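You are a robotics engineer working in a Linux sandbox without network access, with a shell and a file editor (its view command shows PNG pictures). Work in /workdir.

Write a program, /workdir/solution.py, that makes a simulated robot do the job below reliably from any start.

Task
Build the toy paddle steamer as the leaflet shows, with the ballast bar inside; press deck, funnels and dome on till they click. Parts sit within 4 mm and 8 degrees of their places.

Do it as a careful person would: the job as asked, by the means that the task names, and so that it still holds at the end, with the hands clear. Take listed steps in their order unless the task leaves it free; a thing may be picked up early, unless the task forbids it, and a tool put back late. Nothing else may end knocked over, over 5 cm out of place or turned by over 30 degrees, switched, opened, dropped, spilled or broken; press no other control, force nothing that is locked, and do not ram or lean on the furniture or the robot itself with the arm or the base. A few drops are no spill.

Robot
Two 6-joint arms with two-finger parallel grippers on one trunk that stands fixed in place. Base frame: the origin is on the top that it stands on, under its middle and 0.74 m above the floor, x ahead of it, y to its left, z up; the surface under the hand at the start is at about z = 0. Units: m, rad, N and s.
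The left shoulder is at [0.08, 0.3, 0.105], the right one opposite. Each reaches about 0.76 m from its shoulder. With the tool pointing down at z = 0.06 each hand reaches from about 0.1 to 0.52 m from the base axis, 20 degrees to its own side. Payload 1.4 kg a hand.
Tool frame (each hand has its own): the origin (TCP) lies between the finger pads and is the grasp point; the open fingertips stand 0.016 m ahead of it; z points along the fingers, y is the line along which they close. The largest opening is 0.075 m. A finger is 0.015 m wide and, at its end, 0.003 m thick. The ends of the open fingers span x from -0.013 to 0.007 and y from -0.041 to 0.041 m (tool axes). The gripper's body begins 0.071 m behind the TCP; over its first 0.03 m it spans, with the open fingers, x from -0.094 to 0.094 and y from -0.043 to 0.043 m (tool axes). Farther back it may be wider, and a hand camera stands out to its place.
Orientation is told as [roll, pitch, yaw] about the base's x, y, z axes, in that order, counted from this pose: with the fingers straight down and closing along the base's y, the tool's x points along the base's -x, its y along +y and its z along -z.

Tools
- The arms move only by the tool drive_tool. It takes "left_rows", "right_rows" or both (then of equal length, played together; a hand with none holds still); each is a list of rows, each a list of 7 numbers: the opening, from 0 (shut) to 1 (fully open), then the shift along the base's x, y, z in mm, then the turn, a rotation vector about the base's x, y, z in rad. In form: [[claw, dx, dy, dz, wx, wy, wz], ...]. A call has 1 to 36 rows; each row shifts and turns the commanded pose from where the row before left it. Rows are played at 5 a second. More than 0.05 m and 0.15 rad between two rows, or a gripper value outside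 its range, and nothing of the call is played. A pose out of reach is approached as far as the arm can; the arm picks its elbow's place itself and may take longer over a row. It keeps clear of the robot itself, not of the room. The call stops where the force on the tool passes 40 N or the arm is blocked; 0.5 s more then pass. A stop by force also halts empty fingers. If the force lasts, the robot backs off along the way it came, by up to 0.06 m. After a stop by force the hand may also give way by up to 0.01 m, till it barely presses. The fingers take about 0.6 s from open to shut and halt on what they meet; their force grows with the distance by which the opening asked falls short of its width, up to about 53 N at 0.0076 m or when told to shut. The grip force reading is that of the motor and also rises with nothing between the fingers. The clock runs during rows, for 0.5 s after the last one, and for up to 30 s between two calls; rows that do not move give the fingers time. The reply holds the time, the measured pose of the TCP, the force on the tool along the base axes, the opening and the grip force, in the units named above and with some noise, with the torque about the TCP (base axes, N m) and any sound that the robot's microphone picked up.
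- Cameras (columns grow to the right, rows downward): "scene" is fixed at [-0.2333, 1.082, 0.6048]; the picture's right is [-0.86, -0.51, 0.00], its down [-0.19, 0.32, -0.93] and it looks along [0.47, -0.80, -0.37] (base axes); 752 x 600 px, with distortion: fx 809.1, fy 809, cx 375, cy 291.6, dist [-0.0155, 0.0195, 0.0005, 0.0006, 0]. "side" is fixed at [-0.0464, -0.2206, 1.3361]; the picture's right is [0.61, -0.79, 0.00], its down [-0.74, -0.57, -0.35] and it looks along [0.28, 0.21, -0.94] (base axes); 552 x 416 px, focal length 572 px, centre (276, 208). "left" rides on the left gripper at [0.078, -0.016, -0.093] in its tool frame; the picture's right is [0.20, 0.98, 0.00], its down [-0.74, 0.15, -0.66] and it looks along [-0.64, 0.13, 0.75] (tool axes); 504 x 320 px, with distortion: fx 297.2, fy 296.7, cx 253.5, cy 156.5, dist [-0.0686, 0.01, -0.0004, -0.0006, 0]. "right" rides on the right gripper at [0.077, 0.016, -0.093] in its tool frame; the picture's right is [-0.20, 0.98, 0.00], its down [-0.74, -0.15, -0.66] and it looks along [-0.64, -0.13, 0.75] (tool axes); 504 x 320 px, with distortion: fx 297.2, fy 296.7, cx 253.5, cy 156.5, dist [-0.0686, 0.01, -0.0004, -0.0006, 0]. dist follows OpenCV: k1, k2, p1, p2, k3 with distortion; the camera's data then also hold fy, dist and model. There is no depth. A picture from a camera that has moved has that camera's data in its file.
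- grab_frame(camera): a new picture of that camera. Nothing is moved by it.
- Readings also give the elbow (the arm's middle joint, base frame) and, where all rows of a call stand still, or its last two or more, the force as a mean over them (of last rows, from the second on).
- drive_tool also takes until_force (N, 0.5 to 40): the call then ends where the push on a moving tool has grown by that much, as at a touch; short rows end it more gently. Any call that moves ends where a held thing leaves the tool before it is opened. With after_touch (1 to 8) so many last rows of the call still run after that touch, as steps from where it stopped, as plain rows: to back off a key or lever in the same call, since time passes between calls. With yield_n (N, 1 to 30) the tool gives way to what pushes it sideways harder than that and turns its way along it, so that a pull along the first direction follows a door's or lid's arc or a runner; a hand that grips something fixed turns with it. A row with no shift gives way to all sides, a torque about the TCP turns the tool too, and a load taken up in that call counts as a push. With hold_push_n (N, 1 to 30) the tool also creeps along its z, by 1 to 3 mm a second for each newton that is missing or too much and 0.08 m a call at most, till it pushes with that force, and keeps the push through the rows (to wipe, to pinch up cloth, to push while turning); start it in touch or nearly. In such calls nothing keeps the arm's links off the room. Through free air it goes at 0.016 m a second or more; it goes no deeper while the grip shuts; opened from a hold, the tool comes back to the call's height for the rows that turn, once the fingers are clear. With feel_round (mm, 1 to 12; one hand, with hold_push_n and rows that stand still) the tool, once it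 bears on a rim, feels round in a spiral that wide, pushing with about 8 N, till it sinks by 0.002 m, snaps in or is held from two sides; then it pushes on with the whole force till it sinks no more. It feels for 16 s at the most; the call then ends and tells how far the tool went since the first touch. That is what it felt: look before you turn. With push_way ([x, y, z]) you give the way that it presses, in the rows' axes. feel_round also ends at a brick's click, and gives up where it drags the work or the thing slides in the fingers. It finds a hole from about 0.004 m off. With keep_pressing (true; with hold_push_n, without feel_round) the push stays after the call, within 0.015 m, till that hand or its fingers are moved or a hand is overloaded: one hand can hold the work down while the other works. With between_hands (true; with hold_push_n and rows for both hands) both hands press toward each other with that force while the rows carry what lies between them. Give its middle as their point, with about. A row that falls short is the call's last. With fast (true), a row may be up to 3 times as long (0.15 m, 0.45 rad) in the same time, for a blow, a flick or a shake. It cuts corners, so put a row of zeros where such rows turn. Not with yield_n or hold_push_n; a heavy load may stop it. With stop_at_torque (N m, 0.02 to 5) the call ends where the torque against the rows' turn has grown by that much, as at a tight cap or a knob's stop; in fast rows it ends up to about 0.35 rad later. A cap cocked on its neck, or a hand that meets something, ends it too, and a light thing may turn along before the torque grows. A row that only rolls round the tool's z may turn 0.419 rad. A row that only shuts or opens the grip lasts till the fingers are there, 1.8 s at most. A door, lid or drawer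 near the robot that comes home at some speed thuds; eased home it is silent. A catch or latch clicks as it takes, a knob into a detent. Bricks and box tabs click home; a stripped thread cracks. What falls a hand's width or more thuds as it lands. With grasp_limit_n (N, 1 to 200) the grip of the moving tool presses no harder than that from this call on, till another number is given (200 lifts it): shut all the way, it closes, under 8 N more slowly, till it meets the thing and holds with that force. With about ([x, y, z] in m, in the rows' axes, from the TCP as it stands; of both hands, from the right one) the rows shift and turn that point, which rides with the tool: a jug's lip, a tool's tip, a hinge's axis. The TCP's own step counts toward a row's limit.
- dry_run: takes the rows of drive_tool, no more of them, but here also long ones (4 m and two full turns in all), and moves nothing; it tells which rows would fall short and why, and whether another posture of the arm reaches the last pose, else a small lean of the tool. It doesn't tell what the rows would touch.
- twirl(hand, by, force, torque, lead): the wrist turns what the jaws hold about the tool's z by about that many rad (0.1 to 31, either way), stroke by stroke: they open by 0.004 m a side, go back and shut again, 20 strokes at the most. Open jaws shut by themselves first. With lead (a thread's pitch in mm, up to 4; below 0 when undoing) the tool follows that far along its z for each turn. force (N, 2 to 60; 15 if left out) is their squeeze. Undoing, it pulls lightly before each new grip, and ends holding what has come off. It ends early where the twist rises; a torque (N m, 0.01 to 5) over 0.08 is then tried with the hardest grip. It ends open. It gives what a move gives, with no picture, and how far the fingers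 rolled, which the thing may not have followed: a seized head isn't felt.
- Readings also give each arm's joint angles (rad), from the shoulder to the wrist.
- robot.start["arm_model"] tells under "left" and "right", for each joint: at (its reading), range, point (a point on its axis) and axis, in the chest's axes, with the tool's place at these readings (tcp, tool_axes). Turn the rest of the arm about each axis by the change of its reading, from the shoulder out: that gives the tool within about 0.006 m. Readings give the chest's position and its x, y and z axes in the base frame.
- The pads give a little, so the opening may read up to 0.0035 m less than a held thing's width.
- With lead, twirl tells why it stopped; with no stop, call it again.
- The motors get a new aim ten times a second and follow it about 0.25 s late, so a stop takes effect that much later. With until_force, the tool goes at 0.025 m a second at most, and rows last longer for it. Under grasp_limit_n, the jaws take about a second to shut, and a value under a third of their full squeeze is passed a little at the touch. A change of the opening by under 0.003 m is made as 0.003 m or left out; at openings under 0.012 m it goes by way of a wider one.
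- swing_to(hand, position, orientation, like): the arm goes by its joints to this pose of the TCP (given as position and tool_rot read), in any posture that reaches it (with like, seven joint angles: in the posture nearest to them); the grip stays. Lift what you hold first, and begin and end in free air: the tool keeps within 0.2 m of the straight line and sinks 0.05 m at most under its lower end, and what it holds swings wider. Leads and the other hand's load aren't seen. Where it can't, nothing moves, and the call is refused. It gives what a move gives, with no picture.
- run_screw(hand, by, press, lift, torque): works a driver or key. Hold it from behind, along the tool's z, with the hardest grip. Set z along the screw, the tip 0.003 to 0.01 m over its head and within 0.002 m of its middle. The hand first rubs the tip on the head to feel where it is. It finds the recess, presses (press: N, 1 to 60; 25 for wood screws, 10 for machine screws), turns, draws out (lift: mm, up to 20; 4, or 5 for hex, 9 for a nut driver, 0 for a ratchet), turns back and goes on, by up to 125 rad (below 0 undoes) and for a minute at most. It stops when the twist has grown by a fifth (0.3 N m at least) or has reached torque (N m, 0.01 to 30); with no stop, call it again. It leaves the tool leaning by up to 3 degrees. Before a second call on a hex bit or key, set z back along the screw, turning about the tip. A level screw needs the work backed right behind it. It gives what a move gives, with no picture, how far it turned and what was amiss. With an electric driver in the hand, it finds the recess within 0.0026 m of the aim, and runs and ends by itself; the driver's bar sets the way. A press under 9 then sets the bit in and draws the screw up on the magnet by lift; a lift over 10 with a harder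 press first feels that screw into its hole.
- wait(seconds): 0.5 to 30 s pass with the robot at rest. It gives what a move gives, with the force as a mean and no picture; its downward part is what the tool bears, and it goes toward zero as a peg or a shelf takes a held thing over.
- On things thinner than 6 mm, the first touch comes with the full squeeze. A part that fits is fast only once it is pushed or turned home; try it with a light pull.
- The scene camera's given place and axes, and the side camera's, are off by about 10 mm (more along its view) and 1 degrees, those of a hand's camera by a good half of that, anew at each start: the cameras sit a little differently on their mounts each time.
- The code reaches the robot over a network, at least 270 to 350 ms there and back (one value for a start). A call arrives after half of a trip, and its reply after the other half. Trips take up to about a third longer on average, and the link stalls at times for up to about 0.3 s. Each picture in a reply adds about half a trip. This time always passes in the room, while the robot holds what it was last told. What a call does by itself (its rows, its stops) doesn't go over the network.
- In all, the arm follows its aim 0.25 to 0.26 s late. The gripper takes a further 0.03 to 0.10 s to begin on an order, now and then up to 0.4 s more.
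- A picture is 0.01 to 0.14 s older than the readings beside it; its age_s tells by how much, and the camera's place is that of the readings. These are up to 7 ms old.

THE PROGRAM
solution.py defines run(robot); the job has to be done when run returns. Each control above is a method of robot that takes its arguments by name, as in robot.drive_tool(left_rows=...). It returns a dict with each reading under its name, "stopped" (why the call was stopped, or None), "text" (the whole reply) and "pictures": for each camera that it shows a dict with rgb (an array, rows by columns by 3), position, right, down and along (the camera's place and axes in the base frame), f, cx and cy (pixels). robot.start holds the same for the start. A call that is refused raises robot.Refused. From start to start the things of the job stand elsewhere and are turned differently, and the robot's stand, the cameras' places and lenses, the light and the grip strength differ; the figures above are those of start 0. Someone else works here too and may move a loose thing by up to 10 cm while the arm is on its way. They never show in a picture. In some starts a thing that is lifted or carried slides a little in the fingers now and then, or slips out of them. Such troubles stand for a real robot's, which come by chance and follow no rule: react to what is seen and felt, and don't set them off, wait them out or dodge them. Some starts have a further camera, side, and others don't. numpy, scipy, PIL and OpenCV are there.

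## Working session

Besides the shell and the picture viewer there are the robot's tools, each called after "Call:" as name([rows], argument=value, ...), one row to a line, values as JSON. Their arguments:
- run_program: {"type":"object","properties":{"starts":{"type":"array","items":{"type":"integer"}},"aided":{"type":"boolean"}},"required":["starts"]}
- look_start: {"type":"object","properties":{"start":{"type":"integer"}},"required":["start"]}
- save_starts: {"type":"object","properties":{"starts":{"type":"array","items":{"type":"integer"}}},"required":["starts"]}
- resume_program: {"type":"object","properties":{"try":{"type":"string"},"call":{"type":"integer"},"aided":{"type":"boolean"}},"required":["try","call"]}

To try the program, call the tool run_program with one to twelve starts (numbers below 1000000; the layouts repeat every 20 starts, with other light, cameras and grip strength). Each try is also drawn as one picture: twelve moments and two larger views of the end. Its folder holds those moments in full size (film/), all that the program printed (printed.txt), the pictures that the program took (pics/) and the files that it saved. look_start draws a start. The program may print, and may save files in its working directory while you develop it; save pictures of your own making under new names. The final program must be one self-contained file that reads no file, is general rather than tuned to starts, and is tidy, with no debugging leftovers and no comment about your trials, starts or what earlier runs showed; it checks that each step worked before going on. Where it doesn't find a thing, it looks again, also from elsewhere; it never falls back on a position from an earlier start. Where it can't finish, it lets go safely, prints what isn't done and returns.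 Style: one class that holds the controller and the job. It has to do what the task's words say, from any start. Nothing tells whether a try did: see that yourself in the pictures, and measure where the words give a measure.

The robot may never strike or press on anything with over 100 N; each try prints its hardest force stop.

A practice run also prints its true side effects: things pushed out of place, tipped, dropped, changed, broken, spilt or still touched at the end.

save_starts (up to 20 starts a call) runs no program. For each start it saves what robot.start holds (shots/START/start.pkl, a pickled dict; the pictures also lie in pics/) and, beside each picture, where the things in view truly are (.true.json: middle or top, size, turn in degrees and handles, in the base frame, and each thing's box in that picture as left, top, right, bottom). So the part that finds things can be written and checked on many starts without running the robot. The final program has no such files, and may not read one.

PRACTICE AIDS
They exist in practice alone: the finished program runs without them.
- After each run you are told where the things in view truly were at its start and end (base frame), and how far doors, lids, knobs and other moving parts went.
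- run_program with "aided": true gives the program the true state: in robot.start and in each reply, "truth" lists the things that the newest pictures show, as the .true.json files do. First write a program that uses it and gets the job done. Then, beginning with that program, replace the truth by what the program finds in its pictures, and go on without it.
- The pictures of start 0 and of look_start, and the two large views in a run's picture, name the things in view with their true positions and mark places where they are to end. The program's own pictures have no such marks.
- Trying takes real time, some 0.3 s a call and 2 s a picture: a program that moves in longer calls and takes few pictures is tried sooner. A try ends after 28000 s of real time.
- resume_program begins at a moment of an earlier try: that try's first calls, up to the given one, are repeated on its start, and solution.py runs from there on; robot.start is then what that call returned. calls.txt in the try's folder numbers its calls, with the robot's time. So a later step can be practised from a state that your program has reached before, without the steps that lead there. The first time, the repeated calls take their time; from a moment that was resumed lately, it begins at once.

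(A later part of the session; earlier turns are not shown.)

View /workdir/v/a.png

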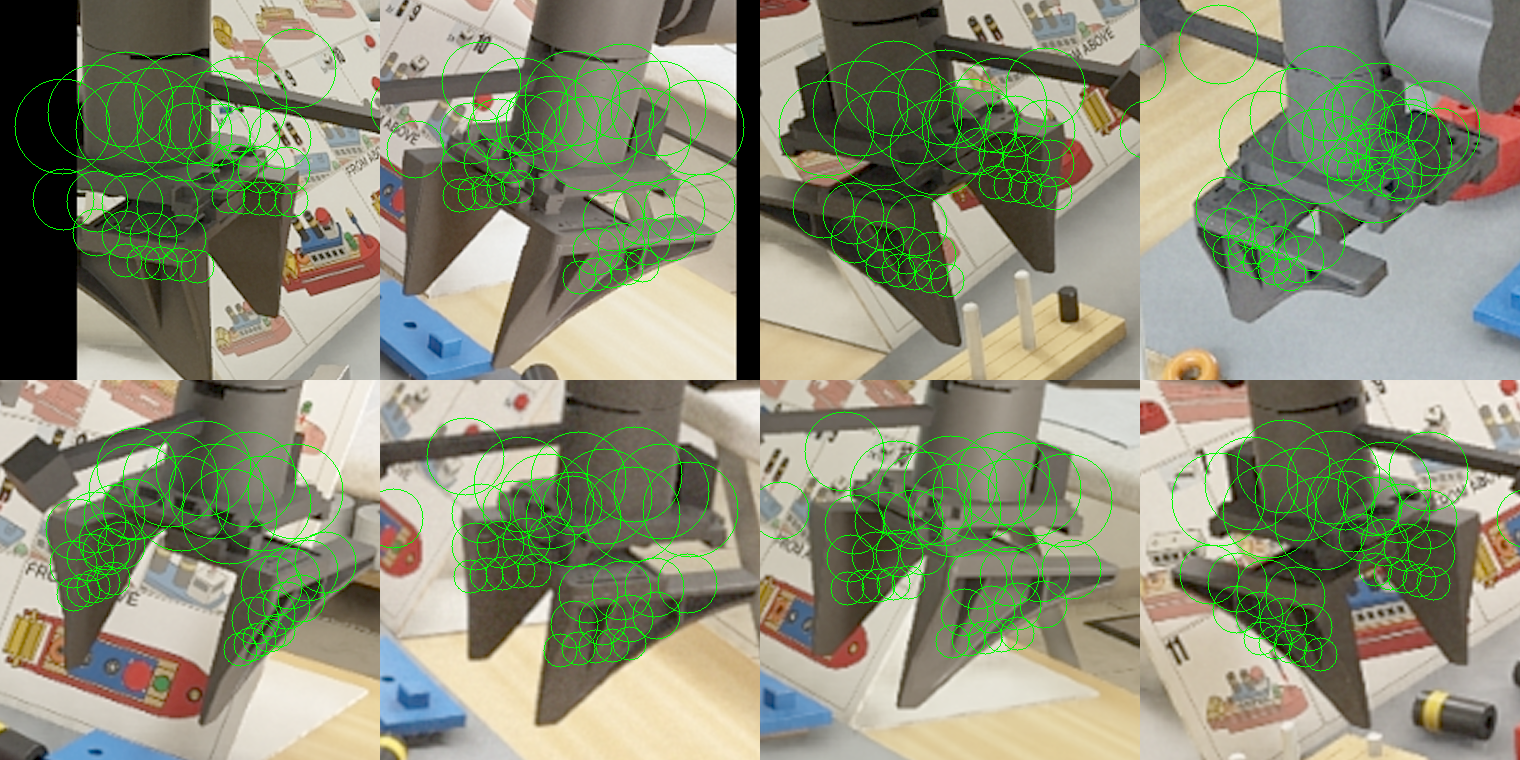

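```bash
cd /workdir; ls; wc -l src/*; cat dev/mk.sh; free -m; ls runs | tail -20
```

```text
dev
pics
runs
shots
solution.py
src
start0
v
   299 src/a_geo.py
   119 src/b_parts.py
   176 src/c_kit.py
   418 src/d_vision.py
   199 src/e_filter.py
   274 src/f_find.py
   211 src/g_move.py
   103 src/h_plan.py
   402 src/i_job.py
  2201 total
#!/bin/sh
cd /workdir; cat src/[a-y]_*.py > dev/core.py
if [ "$1" = final ]; then cp dev/core.py solution.py; elif [ -n "$1" ]; then cat dev/core.py $1 > solution.py; fi
               total        used        free      shared  buff/cache   available
Mem:            3984         341        3343          13         552        3643
Swap:              0           0           0
021_start46
021_start47
021_start48
021_start49
021_start50
021_start52
021_start56
022_start0
023_start61
023_start63
023_start65
023_start66
023_start71
023_start72
023_start73
023_start74
023_start75
023_start77
023_start78
023_start79
```

```bash
cd /workdir; cat src/a_geo.py src/b_parts.py src/c_kit.py
```

```text
"""Builds the toy paddle steamer with two arms and their hand cameras.

Every part is known by a small solid model.  The models are matched to the pictures of the
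hand cameras, and one Kalman filter holds both the poses of the parts and the errors of the
arms' readings.  For each part a planner picks the hand and the grasp, with a stop on the work
board if the part has to be turned over or round.  The part is lined up over its place by sight,
lowered into it, pressed if it has to click, and looked at again before the next one is taken.
"""
import re
from contextlib import suppress
from functools import lru_cache
from itertools import product
from types import SimpleNamespace as Record

import cv2
import numpy as np
from scipy.linalg import block_diag
from scipy.spatial import ConvexHull, cKDTree
from scipy.spatial.transform import Rotation

X, Y, Z = 0, 1, 2
MM = 0.001
HALF, QUARTER = np.pi, np.pi / 2
DOWN = np.array([0, 0, -1.0])


# ---------------------------------------------------------------------------------------------
# Rigid motions: 4 x 4 matrices, singly or in stacks
# ---------------------------------------------------------------------------------------------

def norm(v):
    return np.linalg.norm(v, axis=-1)


def unit(v):
    return v / (norm(v)[..., None] + 1e-12)


def ramp(value, low, high):
    return np.clip((value - low) / (high - low), 0, 1)


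def turn(axis, angle):
    angle = np.asarray(angle, float)
    pose = np.zeros(angle.shape + (4, 4)) + np.eye(4)
    i, j = (axis + 1) % 3, (axis + 2) % 3
    pose[..., i, i] = pose[..., j, j] = np.cos(angle)
    pose[..., j, i] = np.sin(angle)
    pose[..., i, j] = -np.sin(angle)
    return pose


def shift(offset):
    offset = np.asarray(offset, float)
    pose = np.zeros(offset.shape[:-1] + (4, 4)) + np.eye(4)
    pose[..., :3, 3] = offset
    return pose


def lifted(pose, height):
    return shift(np.multiply.outer(height, [0, 0, 1])) @ pose


def inverse(pose):
    return np.linalg.inv(pose)


def apply(pose, points):
    return points @ np.swapaxes(pose[..., :3, :3], -1, -2) + pose[..., None, :3, 3]


def point_of(pose, point):
    return pose[..., :3, :3] @ point + pose[..., :3, 3]


def motion(vector):
    """The pose for a shift and a rotation vector, given as six numbers."""
    vector = np.array(vector, float)
    pose = shift(vector[..., :3])
    pose[..., :3, :3] = Rotation.from_rotvec(vector[..., 3:]).as_matrix()
    return pose


def vector_of(pose):
    """The six numbers of a pose; undoes motion."""
    turned = Rotation.from_matrix(pose[..., :3, :3]).as_rotvec()
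    return np.concatenate([pose[..., :3, 3], turned], axis=-1)


def swing(start, end):
    """The smallest rotation that takes one direction to another."""
    axis = np.cross(start, end)
    angle = np.arctan2(norm(axis), np.dot(start, end))
    if norm(axis) < 1e-9:
        axis = np.cross(start, np.eye(3)[np.argmin(np.abs(start))])
    return motion(np.r_[0, 0, 0, unit(axis) * angle])


def spread(frame, deviations):
    """The covariance of a pose whose six deviations are given in a frame fixed to it."""
    axes = frame[:3, :3]
    carry = np.block([[axes, np.cross(frame[:3, 3], axes.T).T], [np.zeros((3, 3)), axes]])
    return carry @ np.diag(np.square(deviations)) @ carry.T


# ---------------------------------------------------------------------------------------------
# The arms
# ---------------------------------------------------------------------------------------------

SIDES = {"left": 1, "right": -1}
JOINT_LOW = np.array([-2.583, -1.535, 0.035, -1.535, 0.035, -2.059])
JOINT_HIGH = np.array([3.019, 2.059, 3.054, 1.535, 3.106, 2.059])
STIFFNESS = np.array([80, 80, 80, 10, 10, 10.0])              # N m / rad
FRICTION = np.array([7.5, 1, 16.5, 13.3, 11.6, 13]) * 0.001   # rad by which a joint trails its command
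DRAG = np.array([0, 4.6, 0.3, 0.3, 0.6, 0])                   # friction from the arm's weight, as N on the tool
SAG = np.array([0, 0.85, 0.55, 0.1, 0.1, 0])                  # weight that is not made up for, as N on the tool
PULSE_GAIN = np.array([1.6, 0.9, 0.9, 1.75, 1.75, 1.75])      # a short pull for each rad that it is to turn
OVERSHOOT = np.array([12, 0, 25, -20, 0, 0]) * 0.001          # how far a command may lie beyond its goal
SHOULDER, WIGGLE = np.eye(6)[1], 0.025 * np.eye(6)[5]
JOINT_SETS = [3, 4, 5], [1, 3, 4, 5], [0, 1, 3, 4, 5], [0, 1, 2, 3, 4, 5]     # the deftest first
PARKED = np.array([-0.6, -0.2, 1.5, 1.35, 1.57, 0.0])
LOOKOUTS = np.array([[-0.13, -0.13, 1.63, 1.48, 2.2, -1.85], [0.92, -0.34, 1.89, 1.43, 2.42, -1.81],
                     [0.14, -0.42, 1.94, 1.15, 0.84, 1.73], [-0.39, -0.37, 1.84, 1.3, 0.93, 1.95],
                     [-0.66, -0.09, 1.57, 1.39, 0.93, 1.77]])
FULL_OPENING = 0.075
FINGERS_DOWN = turn(Y, HALF)
PAD = np.array([-0.5, 0, 7.5]) * MM                       # the middle of the pads in the tool frame
TIP = np.array([-0.5, 0, 14.3]) * MM


def upper_arm(side, q):
    """The frame in the shoulder whose z axis runs along the upper arm."""
    return (shift([0.06, 0.3 * side, 0.105]) @ turn(Z, -side * q[..., 0]) @ shift([0.02, 0, 0])
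            @ turn(Y, q[..., 1]))


def forward(side, q):
    """The pose of the tool for joint angles."""
    shoulder, q = upper_arm(side, np.asarray(q)), np.moveaxis(q, -1, 0)
    return (shoulder @ shift([0, 0, 0.264]) @ turn(Y, q[2]) @ shift([-0.06, 0, 0.245])
            @ turn(Y, q[3]) @ shift([0, 0, 0.0748]) @ turn(X, -side * (q[4] - QUARTER))
            @ turn(Z, -side * q[5]) @ shift([0.044, 0, 0.1655]))


def backward(side, tool):
    """The joint angles for a pose of the tool; the elbow is left straight where it is too far."""
    wrist = point_of(tool, [-0.044, 0, -0.1655]) - [0.06, 0.3 * side, 0.105]
    heading = np.arctan2(wrist[..., 1], wrist[..., 0])
    hand = turn(Z, -heading) @ tool
    pitch = np.arctan2(hand[..., 0, 2], hand[..., 2, 2]) % (2 * np.pi)
    lean = -np.arcsin(np.clip(hand[..., 1, 2], -1, 1))
    roll = np.arctan2(hand[..., 1, 0], hand[..., 1, 1])
    out = norm(wrist[..., :2]) - 0.02 - 0.0748 * np.sin(pitch)
    up = wrist[..., 2] - 0.0748 * np.cos(pitch)
    upper, fore = 0.264, np.hypot(0.245, 0.06)
    bend = np.arccos(np.clip((out**2 + up**2 - upper**2 - fore**2) / (2 * upper * fore), -1, 1))
    shoulder = np.arctan2(out, up) - np.arctan2(fore * np.sin(bend), upper + fore * np.cos(bend))
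    elbow = bend + np.arctan2(0.06, 0.245)
    return np.stack([-side * heading, shoulder, elbow, pitch - shoulder - elbow,
                     QUARTER - side * lean, -side * roll], axis=-1)


def joint_room(q):
    """How far the tightest joint is from the end of the range that is put to use."""
    low = np.maximum(JOINT_LOW, [-1.7, -1.0, 0.45, -1.0, 0.5, -9])
    high = np.minimum(JOINT_HIGH, [1.55, 1.7, 2.9, 9, 2.64, 9])
    return np.minimum(q - low, high - q).min(axis=-1)


def body_room(side, q, opening):
    """How much farther the hand is from its own arm and the parked one than the robot lets it come."""
    def off_axis(points, length):
        return norm(points - np.clip(points[..., 2:], 0, length) * [0, 0, 1])

    centres, radii = [values[:-1] for values in hand_balls(opening)]
    placed, rooms = apply(forward(side, q), centres * [1, side, 1]), []
    for whose, angles, margin in [(side, q, 0.012), (-side, PARKED, 0.035)]:
        foot, arm = placed - [0.06, 0.3 * whose, 0], apply(inverse(upper_arm(whose, angles)), placed)
        rooms += [distances - radius - margin for distances, radius in
                  [(off_axis(foot, 0.06), 0.06), (norm(arm), 0.042), (off_axis(arm, 0.264), 0.03)]]
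    return (np.min(rooms, axis=0) - radii).min(axis=-1)


def tool_jacobian(side, q):
    """How the tool centre point moves with each joint (3 x 6)."""
    places = forward(side, q[..., None, :] + 1e-5 * np.eye(7, 6, -1))[..., :3, 3]
    return np.swapaxes(places[..., 1:, :] - places[..., :1, :], -1, -2) / 1e-5


def push_lead(side, q, force):
    """How far the joints are to be commanded ahead for the tool to push down with that force."""
    return -force * tool_jacobian(side, q)[..., 2, :] / STIFFNESS


def friction(side, q):
    return FRICTION + np.abs(push_lead(side, q, DRAG))


def posture(side, tool):
    """Joint angles for a pose; where the wrist cannot turn so far, the position comes first."""
    q = backward(side, tool)
    for _ in range(6):
        q = q.clip(JOINT_LOW + 0.025, JOINT_HIGH - 0.025)
        miss = tool[:3, 3] - forward(side, q)[:3, 3]
        if norm(miss) < 0.00005:
            break
        slopes = tool_jacobian(side, q)[:, :3]
        q[:3] += np.linalg.solve(slopes.T @ slopes + 0.0005 * np.eye(3), slopes.T @ miss)
    return q.clip(JOINT_LOW, JOINT_HIGH)


def dipped(side, q, depth):
    """The posture in which the shoulder alone has lowered the tool by that much."""
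    return q + SHOULDER * depth / -tool_jacobian(side, q)[2, 1]


def misses(side, q, goal, points, tolerance):
    """How far points that ride with the tool are from their goal, and in a last row how much it leans.

    All is in units of the tolerance, with heights taken along the way on which the shoulder lowers
    the tool.  A lean counts like the miss that it makes over 20 mm.
    """
    tool, target = forward(side, q), forward(side, goal)
    way = (apply(forward(side, dipped(side, goal, MM)) - target, points)).mean(axis=0)
    miss = apply(tool - target, points)
    miss[..., :2] -= miss[..., 2:].mean(axis=-2, keepdims=True) * way[:2] / way[2]
    lean = 0.02 * (tool - target)[..., None, :3, :3] @ target[2, :3]
    return np.concatenate([miss, lean], axis=-2) / tolerance


def steps_between(poses):
    """The shifts and turns, in the base axes, that lead from each pose to the next."""
    steps = vector_of(poses[1:] @ inverse(poses[:-1]))
    steps[:, :3] = np.diff(poses[:, :3, 3], axis=0)
    return steps


def rows_for(side, path, claw):
    """The rows of a call that lead the commanded pose along a path of joint angles."""
    poses = forward(side, np.array(path))
    poses[:, :3, 3] = poses[:, :3, 3].round(4)      # the robot counts in tenths of a millimetre
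    return [[float(claw), *(step[:3] / MM).tolist(), *step[3:].tolist()] for step in steps_between(poses)]


def subdivided(postures, stride):
    """A path of joint angles, filled in with steps no longer than `stride`."""
    legs = [np.linspace(a, b, int(norm(b - a) / stride) + 2)[1:] for a, b in zip(postures, postures[1:])]
    return np.vstack([postures[0], *legs])


def straight(start, end, stride):
    """Poses along a straight line, at most `stride` apart and closer together near its end."""
    whole = steps_between(np.array([start, end]))[0]
    length = max(norm(whole[:3]), 0.2 * norm(whole[3:]), 1e-6)
    left = [0.0]
    while left[-1] < length:
        left.append(left[-1] + min(stride, 0.0015 + left[-1]))
    poses = motion(np.outer(1 - np.array(left[-2::-1]) / left[-1], whole))
    return shift(start[:3, 3]) @ poses @ shift(-start[:3, 3]) @ start


def read_tool(reply, hand):
    pose = shift(reply[hand + "_position"])
    pose[:3, :3] = Rotation.from_euler("xyz", reply[hand + "_tool_rot"]).as_matrix()
    return pose @ FINGERS_DOWN


def read_joints(reply, hand):
    """The joint angles; they and the tool's turn are told coarsely, its position finely."""
    side, tool = SIDES[hand], read_tool(reply, hand)
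    q = 0.3 * backward(side, tool) + 0.7 * np.delete(reply[hand + "_joint angles"], 2)
    return q + np.linalg.pinv(tool_jacobian(side, q)) @ (tool - forward(side, q))[:3, 3]


def read_camera(picture):
    pose = shift(picture["position"])
    axes = np.c_[picture["right"], picture["down"], picture["along"]]
    pose[:3, :3] = Rotation.from_matrix(axes).as_matrix()
    return pose


@lru_cache(maxsize=64)
def hand_balls(opening):
    """Centres and radii of balls that cover the left hand; the last gives the camera a wide berth."""
    balls = []
    for z, thickness, margin, count in [(12.2, 2.7, 0, 4), (8.5, 3.4, 0, 4), (4, 4.2, 0, 5),
                                        (-2, 5.3, 0, 5), (-9, 6.6, 0.5, 5), (-18, 9.4, 1, 5),
                                        (-30, 14.4, 1.5, 5), (-45, 20.6, 2, 4), (-62, 27, 2, 4)]:
        radius = thickness / 2
        rear = -6.8 - 0.89 * (13.5 - z)
        for x in np.linspace(rear + radius, 5.9 - radius, count):
            y = opening / 2 / MM + radius + margin
            balls += [(x, side * y, z, radius + margin) for side in (1, -1)]
    balls += [(x, y, -88, 24) for x in (-76, -44, -12) for y in (-25, 0, 25)]
    balls += [(-44, 0, -125, 42), (-44, 0, -195, 65), (35, 0, -115, 20), (78, -16, -93, 15), (78, 0, -100, 36)]
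    balls = np.array(balls) * MM
    return balls[:, :3], balls[:, 3]


# ---------------------------------------------------------------------------------------------
# Solid models: unions of convex pieces, measured in mm
# ---------------------------------------------------------------------------------------------

# A piece that is painted BULK takes up room and hides other things, but its edges are not used.
# STEEL is grey where it faces up; its sides mirror whatever is near.
(NOTHING, RED, YELLOW, BLUE, GREEN, ORANGE, WHITE, BLACK, WOOD, GREY, STEEL, HOLE, FINGER,
 BULK) = range(14)


def box(xs, ys, zs):
    """Corners of a box; a single number stands for the span from minus to plus that much."""
    xs, ys, zs = [(-span, span) if np.isscalar(span) else span for span in (xs, ys, zs)]
    return np.array([(x, y, z) for x in xs for y in ys for z in zs], float)


def lathe(profile, x=0.0, sides=32):
    """Corners of a body of revolution about an upright axis, from (radius, height) pairs."""
    angle = (np.arange(sides) + 0.5) * 2 * np.pi / sides
    ring = np.c_[np.cos(angle), np.sin(angle), 0 * angle] * 2 / (1 + np.cos(np.pi / sides))
    return np.vstack([ring * radius + [x, 0, z] for radius, z in profile])


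def rod(radius, bottom, top, x=0.0):
    return lathe([(radius, bottom), (radius, top)], x)


def peg(radius, bottom, top, x=0.0):
    return lathe([(radius, bottom), (radius, top - 1.5), (radius - 1.5, top)], x)


def piece(paint, corners):
    """A convex piece: its planes, its edges with the normals beside them, and surface points."""
    corners = np.asarray(corners, float) * MM
    hull = ConvexHull(corners)
    normals = hull.equations[:, :3]
    edges = np.array([(*np.delete(hull.simplices[i], k), i, j)
                      for i, beside in enumerate(hull.neighbors) for k, j in enumerate(beside)
                      if i < j and normals[i] @ normals[j] < 0.99999])
    points = []
    for a, b, c in corners[hull.simplices]:
        steps = [np.linspace(0, 1, min(int(norm(far - a) / 0.002) + 2, 100)) for far in (b, c)]
        s, t = [grid.reshape(-1, 1) for grid in np.meshgrid(*steps)]
        points.append((a + s * (b - a) + t * (c - a))[(s + t)[:, 0] <= 1.001])
    centre = (corners.min(axis=0) + corners.max(axis=0)) / 2
    return Record(paint=paint, corners=corners, planes=np.unique(hull.equations.round(6), axis=0),
                  ends=corners[edges[:, :2]], beside=normals[edges[:, 2:]], centre=centre,
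                  radius=norm(corners - centre).max(), points=np.vstack(points))


def thinned(points, spacing):
    return points[np.unique(np.round(points / spacing), axis=0, return_index=True)[1]]


def solid(*painted):
    pieces = [piece(paint, corners) for paint, corners in painted]
    drawn = [p for p in pieces if p.paint != BULK]
    corners = np.vstack([p.corners for p in pieces])
    centre = (corners.min(axis=0) + corners.max(axis=0)) / 2
    beside = np.vstack([p.beside for p in drawn])
    return Record(pieces=pieces, corners=corners[ConvexHull(corners).vertices], centre=centre,
                  radius=norm(corners - centre).max(), ends=np.vstack([p.ends for p in drawn]),
                  beside=beside, sharp=(beside[:, 0] * beside[:, 1]).sum(axis=1) < 0.6,
                  centres=np.array([p.centre for p in pieces]),
                  radii=np.array([p.radius for p in pieces]), sketches={},
                  points=thinned(np.vstack([corners] + [p.points for p in pieces]), 0.002))


def hull_solid():
    bow = [(x, side * y, z) for x, y in [(86.7, 37.2), (110, 33.4), (135, 19.2), (149.4, 0.05)]
           for side in (1, -1) for z in (0.3, 37)]
    painted = [(RED, box((-93.8, 86.7), 37.2, (0.3, 5.8))), (RED, bow),
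               (RED, box((-93.8, -86.8), 37.2, (0.3, 37))),
               (RED, rod(8.7, 37, 55.7, 118)), (HOLE, rod(4.2, 37, 55.75, 118))]
    for side in (1, -1):
        fork = (side * 28.7, side * 36.9)
        painted += [(RED, box((-93.8, 86.7), (side * 29.9, side * 37.2), (0.3, 37))),
                    (BULK, box(86.8, (side * 26.8, side * 29.9), (25, 29))),
                    (WHITE, box((-92, 86), (side * 36, side * 37.9), (25.2, 31))),
                    (RED, box((-138.7, -93.8), fork, (16.5, 29.5))),
                    (RED, box((-138.7, -128.6), fork, (29.5, 42.7))),
                    (RED, box((-119.6, -109.4), fork, (29.5, 42.7))),
                    (RED, box((side * 30.8, side * 33.7), 13.7, (5.8, 12.4))),
                    (RED, box((14, 30.8), (side * 10.8, side * 13.7), (5.8, 12.4))),
                    (RED, box((-30.8, -14), (side * 10.8, side * 13.7), (5.8, 12.4)))]
    return solid(*painted)


def ring_solid(paint, radius, thickness):
    angle = np.arange(16) * np.pi / 8
    section = np.c_[radius + thickness * np.cos(angle), 0 * angle, thickness * np.sin(angle)]
    sections = apply(turn(Z, np.arange(26) * np.pi / 12), section)
    ring = solid(*[(paint, np.vstack(sections[i:i + 3])) for i in range(24)])
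    once = np.unique(ring.ends.mean(axis=1).round(6), axis=0, return_index=True)[1]
    smooth = once[~ring.sharp[once]]
    ring.ends, ring.beside, ring.sharp = ring.ends[smooth], ring.beside[smooth], ring.sharp[smooth]
    return ring


def trunk_solid():
    """The robot's trunk and the feet of its arms."""
    foot = rod(42, 0, 150, 60)
    return solid((BLACK, box(45, 45, (0, 400))), *[(BLACK, foot + [0, y, 0]) for y in (-300, 300)])


@lru_cache(maxsize=8)
def finger_solid(opening):
    """Both fingers as the hand camera sees them, in the tool frame."""
    levels = np.array([
        [(5.9, -0.2, 13.7), (5.9, 2.6, 13.7), (-6.8, -0.4, 12.4), (-6.8, 2.6, 12.4)],
        [(5.9, 0.6, -12.7), (5.9, 7.2, -12.7), (-29.4, 0.9, -12.7), (-29.4, 5.8, -12.7)],
        [(5.9, 2.6, -45.9), (5.9, 21.1, -45.9), (-59.4, 2.7, -45.9), (-59.4, 15, -45.9)],
        [(5.9, 3.2, -55.2), (5.9, 24.8, -55.2), (-67.9, 3.2, -55.2), (-67.9, 24.8, -55.2)],
    ]) + [0, opening / 2 / MM, 0]
    return solid((BULK, box((-94, 5), 46, (-100, -55))),
                 *[(FINGER, np.vstack(span) * [1, side, 1])
                   for side in (1, -1) for span in (levels[:2], levels[1:])])


# ---------------------------------------------------------------------------------------------
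# The kit: what each part looks like, how it may lie, where it is gripped and where it belongs
# ---------------------------------------------------------------------------------------------

UPRIGHT, UPSIDE_DOWN = np.eye(4), turn(X, HALF)
ON_SIDE, ON_OTHER_SIDE = turn(X, QUARTER), turn(X, -QUARTER)
ROUND = turn(Z, np.arange(24) * np.pi / 12)
ROUND_EITHER_WAY = np.vstack([ROUND, ROUND @ UPSIDE_DOWN])
BOARD_TOP = 0.009
BOARD_HALF = np.array([0.15, 0.36])


def grip(centre, width, closing=UPRIGHT, short=0.0, cost=0.0, seats=True):
    """The jaws close along the y axis of `closing`, with the pads `short` mm before `centre`.

    `seats` is false for a grip that only serves to move the part to a better spot.
    """
    return Record(frame=shift(np.multiply(centre, MM)) @ closing, width=width * MM,
                  short=short * MM, cost=cost, seats=seats)


def item(name, shape, rests=(UPRIGHT,), usual=1, twins=(UPRIGHT,), tips_from=(), grips=(), carrier=None,
         seat=(0, 0, 0), mouths=(0,), play=1.3, slant=None, weight=0.1, covers=None, pressed_at=None,
         stand=None, bare=None):
    """One thing of the job.

    rests: the ways it can lie, of which the first `usual` are looked for first
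    twins: the turns that leave it looking the same
    tips_from: slanted ways to put it down, from which it tips upright by itself
    carrier, seat: the part that takes it, and its place there
    mouths: the heights above its seat at which it has to find its way into a fit
    play: how far off to the side it may be there
    slant: for a part that goes into a pocket corner first, its slopes along x and y on the way in
    weight: in N
    covers: the part that it shuts in
    pressed_at: for a part that has to click, where one of two fingertips can press it down
    stand: the holder in which it is handed out
    bare: its shape once it is out of a holder that hides some of it
    """
    return Record(name=name, shape=shape, rests=np.array(rests), usual=usual, twins=np.array(twins),
                  tips_from=tips_from, grips=grips, carrier=carrier, seat=shift(np.multiply(seat, MM)),
                  mouths=np.multiply(mouths, MM), play=play * MM, slant=slant, weight=weight,
                  covers=covers, stand=stand, in_stand=bool(stand), bare=bare or shape,
                  clicks=pressed_at is not None, pressed_at=np.multiply(pressed_at or 0, MM),
                  members=[name], grasps=None, failed_grasps=[], clicked=False, presses=0, tries=0)


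def grasps_of(part, askew):
    """All the ways to hold a part: poses of the tool in its frame, with widths and costs.

    With `askew`, there are also some whose jaws are not square to it, to get it out of a tight spot.
    """
    own = cKDTree(part.shape.points)
    ways = (turn(Y, np.arange(36) * HALF / 18)[:, None] @ turn(Z, [0, HALF])).reshape(-1, 4, 4)
    found = []
    for hold in part.grips:
        centres, radii = hand_balls(hold.width + 0.002)
        for short, cost in [(0, 0), (0.0025, 0.15), (0.005, 0.8)]:
            tools = hold.frame @ ways @ shift(-PAD - [0, 0, hold.short + short])
            free = (own.query(apply(tools, centres))[0] > radii).all(axis=1)
            found += [(tool, hold.width, hold.cost + cost, hold.seats) for tool in tools[free]]
    if askew:
        found += [(tool @ skew, width + 0.002, cost + 1, False) for tool, width, cost, _ in found
                  for skew in shift(PAD) @ turn(X, [-0.22, 0.22]) @ shift(-PAD)]
    tools, widths, costs, seats = map(np.array, zip(*found))
    return Record(tools=tools, widths=widths, costs=costs, seats=seats)


def foot_of(part, pose):
    """The corners of a part that are lowest in that pose."""
    heights = apply(pose, part.shape.corners)[:, 2]
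    return part.shape.corners[heights < heights.min() + MM]


def backed_off(part, tool):
    """A grasp drawn back along the fingers till their tips are well clear of the part."""
    return tool @ shift([0, 0, apply(inverse(tool), part.shape.corners)[:, 2].min() - TIP[2] - 0.015])


def leaflet_steps():
    """The loose parts in the order in which the leaflet puts them on."""
    along_x, along_z = turn(Z, QUARTER), ON_SIDE
    any_face = [UPRIGHT, UPSIDE_DOWN, ON_SIDE, ON_OTHER_SIDE]

    ballast = item(
        "ballast bar", solid((STEEL, box(29.1, 9.1, 7.95))), [UPRIGHT, ON_SIDE], 2,
        twins=[UPRIGHT] + [turn(axis, HALF) for axis in (X, Y, Z)], tips_from=[turn(X, 0.44)],
        grips=[grip((0, 0, 0), 20, short=1), grip((0, 0, 0), 60, along_x, cost=0.5, seats=False),
               grip((0, 0, 0), 16, along_z, seats=False)]
        + [grip((x, 0, 0), width, closing, short=1, cost=2, seats=False)
           for x in (-13, 13) for width, closing in [(20, UPRIGHT), (16, along_z)]],
        carrier="hull", seat=(0, 0, 13.8), mouths=[7.5], slant=(0.07, 0.2), weight=1.5)

    wheel = item(
        "paddle wheel",
        solid((YELLOW, rod(24, 23, 26)), (YELLOW, rod(24, -26, -23)), (YELLOW, rod(4, -39.7, 39.7)),
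              (BULK, rod(21, -23, 23))),
        [ON_SIDE, turn(X, 0.6)], twins=ROUND_EITHER_WAY,
        grips=[grip((0, 0, 0), 52, along_z, short=17), grip((0, 0, 24), 48, cost=1)],
        carrier="hull", seat=(-124.1, 0, 33.5), mouths=[33, 13.2], play=1.5,
        stand=solid(*[(WOOD, box(15, (side * 28.5, side * 37), (0, 31))) for side in (1, -1)]))
    wheel.seat = wheel.seat @ ON_SIDE

    deck = item(
        "deck",
        solid((WOOD, box(86, 29, (0, 11))), (BLACK, peg(5.7, 11, 31.7, -69.2)),
              (WHITE, peg(3.9, 11, 61.2, -34)), (WHITE, peg(3.9, 11, 61.2, 6)),
              (WHITE, peg(3.9, 11, 24.1, 74.2))), any_face,
        grips=[grip((6, 0, 40), 7.8, closing) for closing in ROUND[:12:2]]
        + [grip((0, 0, 5.5), 58, short=2.5, cost=1)],
        carrier="hull", seat=(0, 0, 29), mouths=[9], slant=(0.035, 0.13), weight=0.5,
        covers="ballast bar", pressed_at=(6, 15, 11))

    lifebuoy = item(
        "lifebuoy", ring_solid(ORANGE, 11.6, 5.1), twins=ROUND_EITHER_WAY,
        grips=[grip((0, 0, 0), 33.4, short=0.7)], carrier="deck", seat=(-69.2, 0, 16.1), mouths=[19])

    barrel = item(
        "barrel",
        solid((GREEN, lathe([(9.4, 0), (10.35, 4.4), (10.35, 21.6), (9.4, 26)])),
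              (BLACK, rod(10.55, 4.9, 6.9)), (BLACK, rod(10.55, 19.1, 21.1)),
              (HOLE, rod(4.4, -0.05, 5))), [UPRIGHT, ON_SIDE, UPSIDE_DOWN], 2, ROUND,
        grips=[grip((0, 0, 14), 20.4), grip((0, 0, 20), 20.4, cost=0.3)],
        carrier="deck", seat=(74.2, 0, 11), mouths=[12.5])

    cabin = item(
        "cabin",
        solid((WHITE, box(52, 23, (0, 27.8))), *[(HOLE, rod(4.3, -0.05, 27.85, x)) for x in (-39, 1)],
              *[(BLACK, box((x - 6.4, x + 6.4), 23.2, (7.8, 19.6))) for x in range(-38, 39, 19)]),
        [UPRIGHT, ON_SIDE, ON_OTHER_SIDE],
        grips=[grip((0, 0, 14), 46), grip((0, 0, 14), 28, along_z)]
        + [grip((x, 0, 14), 46, cost=0.7) for x in (-25, 25)]
        + [grip((x, 0, 14), 46, cost=2, seats=False) for x in (-40, 40)],
        carrier="deck", seat=(5, 0, 11), mouths=[49.5])

    roof = item(
        "roof",
        solid((BLUE, box(55, 26, (0, 9))), *[(HOLE, rod(4.25, -0.05, 9.05, x)) for x in (-39, 1)],
              (BLUE, np.vstack([box((29.1, 42.9), 6.9, (9, 19.3)), box((30.6, 41.4), 5.4, (20.8,))]))),
        any_face[:2],
        grips=[grip((0, 0, 4.5), 52)] + [grip((x, 0, 4.5), 52, cost=0.7) for x in (-25, 25)],
        carrier="deck", seat=(5, 0, 39), mouths=[21.5], covers="cabin",
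        stand=solid((WOOD, box(48, 18, (0, 9.5)))))

    funnel = solid((BLACK, rod(10.9, 0, 43.8)), (YELLOW, rod(11.05, 26.8, 36)),
                   (HOLE, rod(4.2, -0.05, 5)), (HOLE, rod(6.9, 38, 43.85)))
    funnels = [item(name, funnel, [ON_SIDE, UPRIGHT, UPSIDE_DOWN], 1, ROUND,
                    grips=[grip((0, 0, 24), 22), grip((0, 0, 33), 22, cost=0.2)],
                    carrier="deck", seat=(x, 0, 48), mouths=[12.5], covers="roof",
                    pressed_at=(0, 7.5, 43.8))
               for name, x in [("rear funnel", -34), ("front funnel", 6)]]

    wheelhouse = item(
        "wheelhouse",
        solid((WHITE, box(15.9, 15.9, (0, 29.8))), (WHITE, peg(3.9, 29.8, 37.8)),
              (BLACK, box(11, 16.1, (17.3, 26.1))), (BLACK, box(16.1, 11, (17.3, 26.1))),
              (HOLE, box(7.5, 7.5, (-0.05, 5)))), [UPRIGHT, ON_SIDE, UPSIDE_DOWN], twins=ROUND[::6],
        grips=[grip((0, 0, 16), 32)], carrier="roof", seat=(36, 0, 9), mouths=[11.5])

    dome = item(
        "dome",
        solid((RED, lathe([(18.9, 0), (18.9, 8.2), (13.5, 13), (7, 16.1), (1, 18.3)])),
              (HOLE, rod(4.3, -0.05, 5))), any_face[:2], twins=ROUND,
        grips=[grip((0, 0, 5), 38, short=0.8)],
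        carrier="wheelhouse", seat=(0, 0, 30), mouths=[7.5], pressed_at=(0, 7, 16))

    pole = [(BLUE, rod(3.7, 0, 52.6)), (BLUE, rod(7.7, 52.6, 65.6)),
            (YELLOW, lathe([(6, 65.6), (6, 75.1), (3, 79.8)]))]
    mast = item(
        "mast", solid(*pole, (BULK, rod(4.2, -0.3, 15.4))), [UPRIGHT, turn(X, QUARTER - 0.075)], twins=ROUND,
        grips=[grip((0, 0, 59), 15.4)], carrier="hull", seat=(118, 0, 37.7), mouths=[18], play=0.5,
        stand=solid((WOOD, rod(10, 0, 15.4))), bare=solid(*pole))

    return [ballast, wheel, deck, lifebuoy, barrel, cabin, roof, *funnels, wheelhouse, dome, mast]
```

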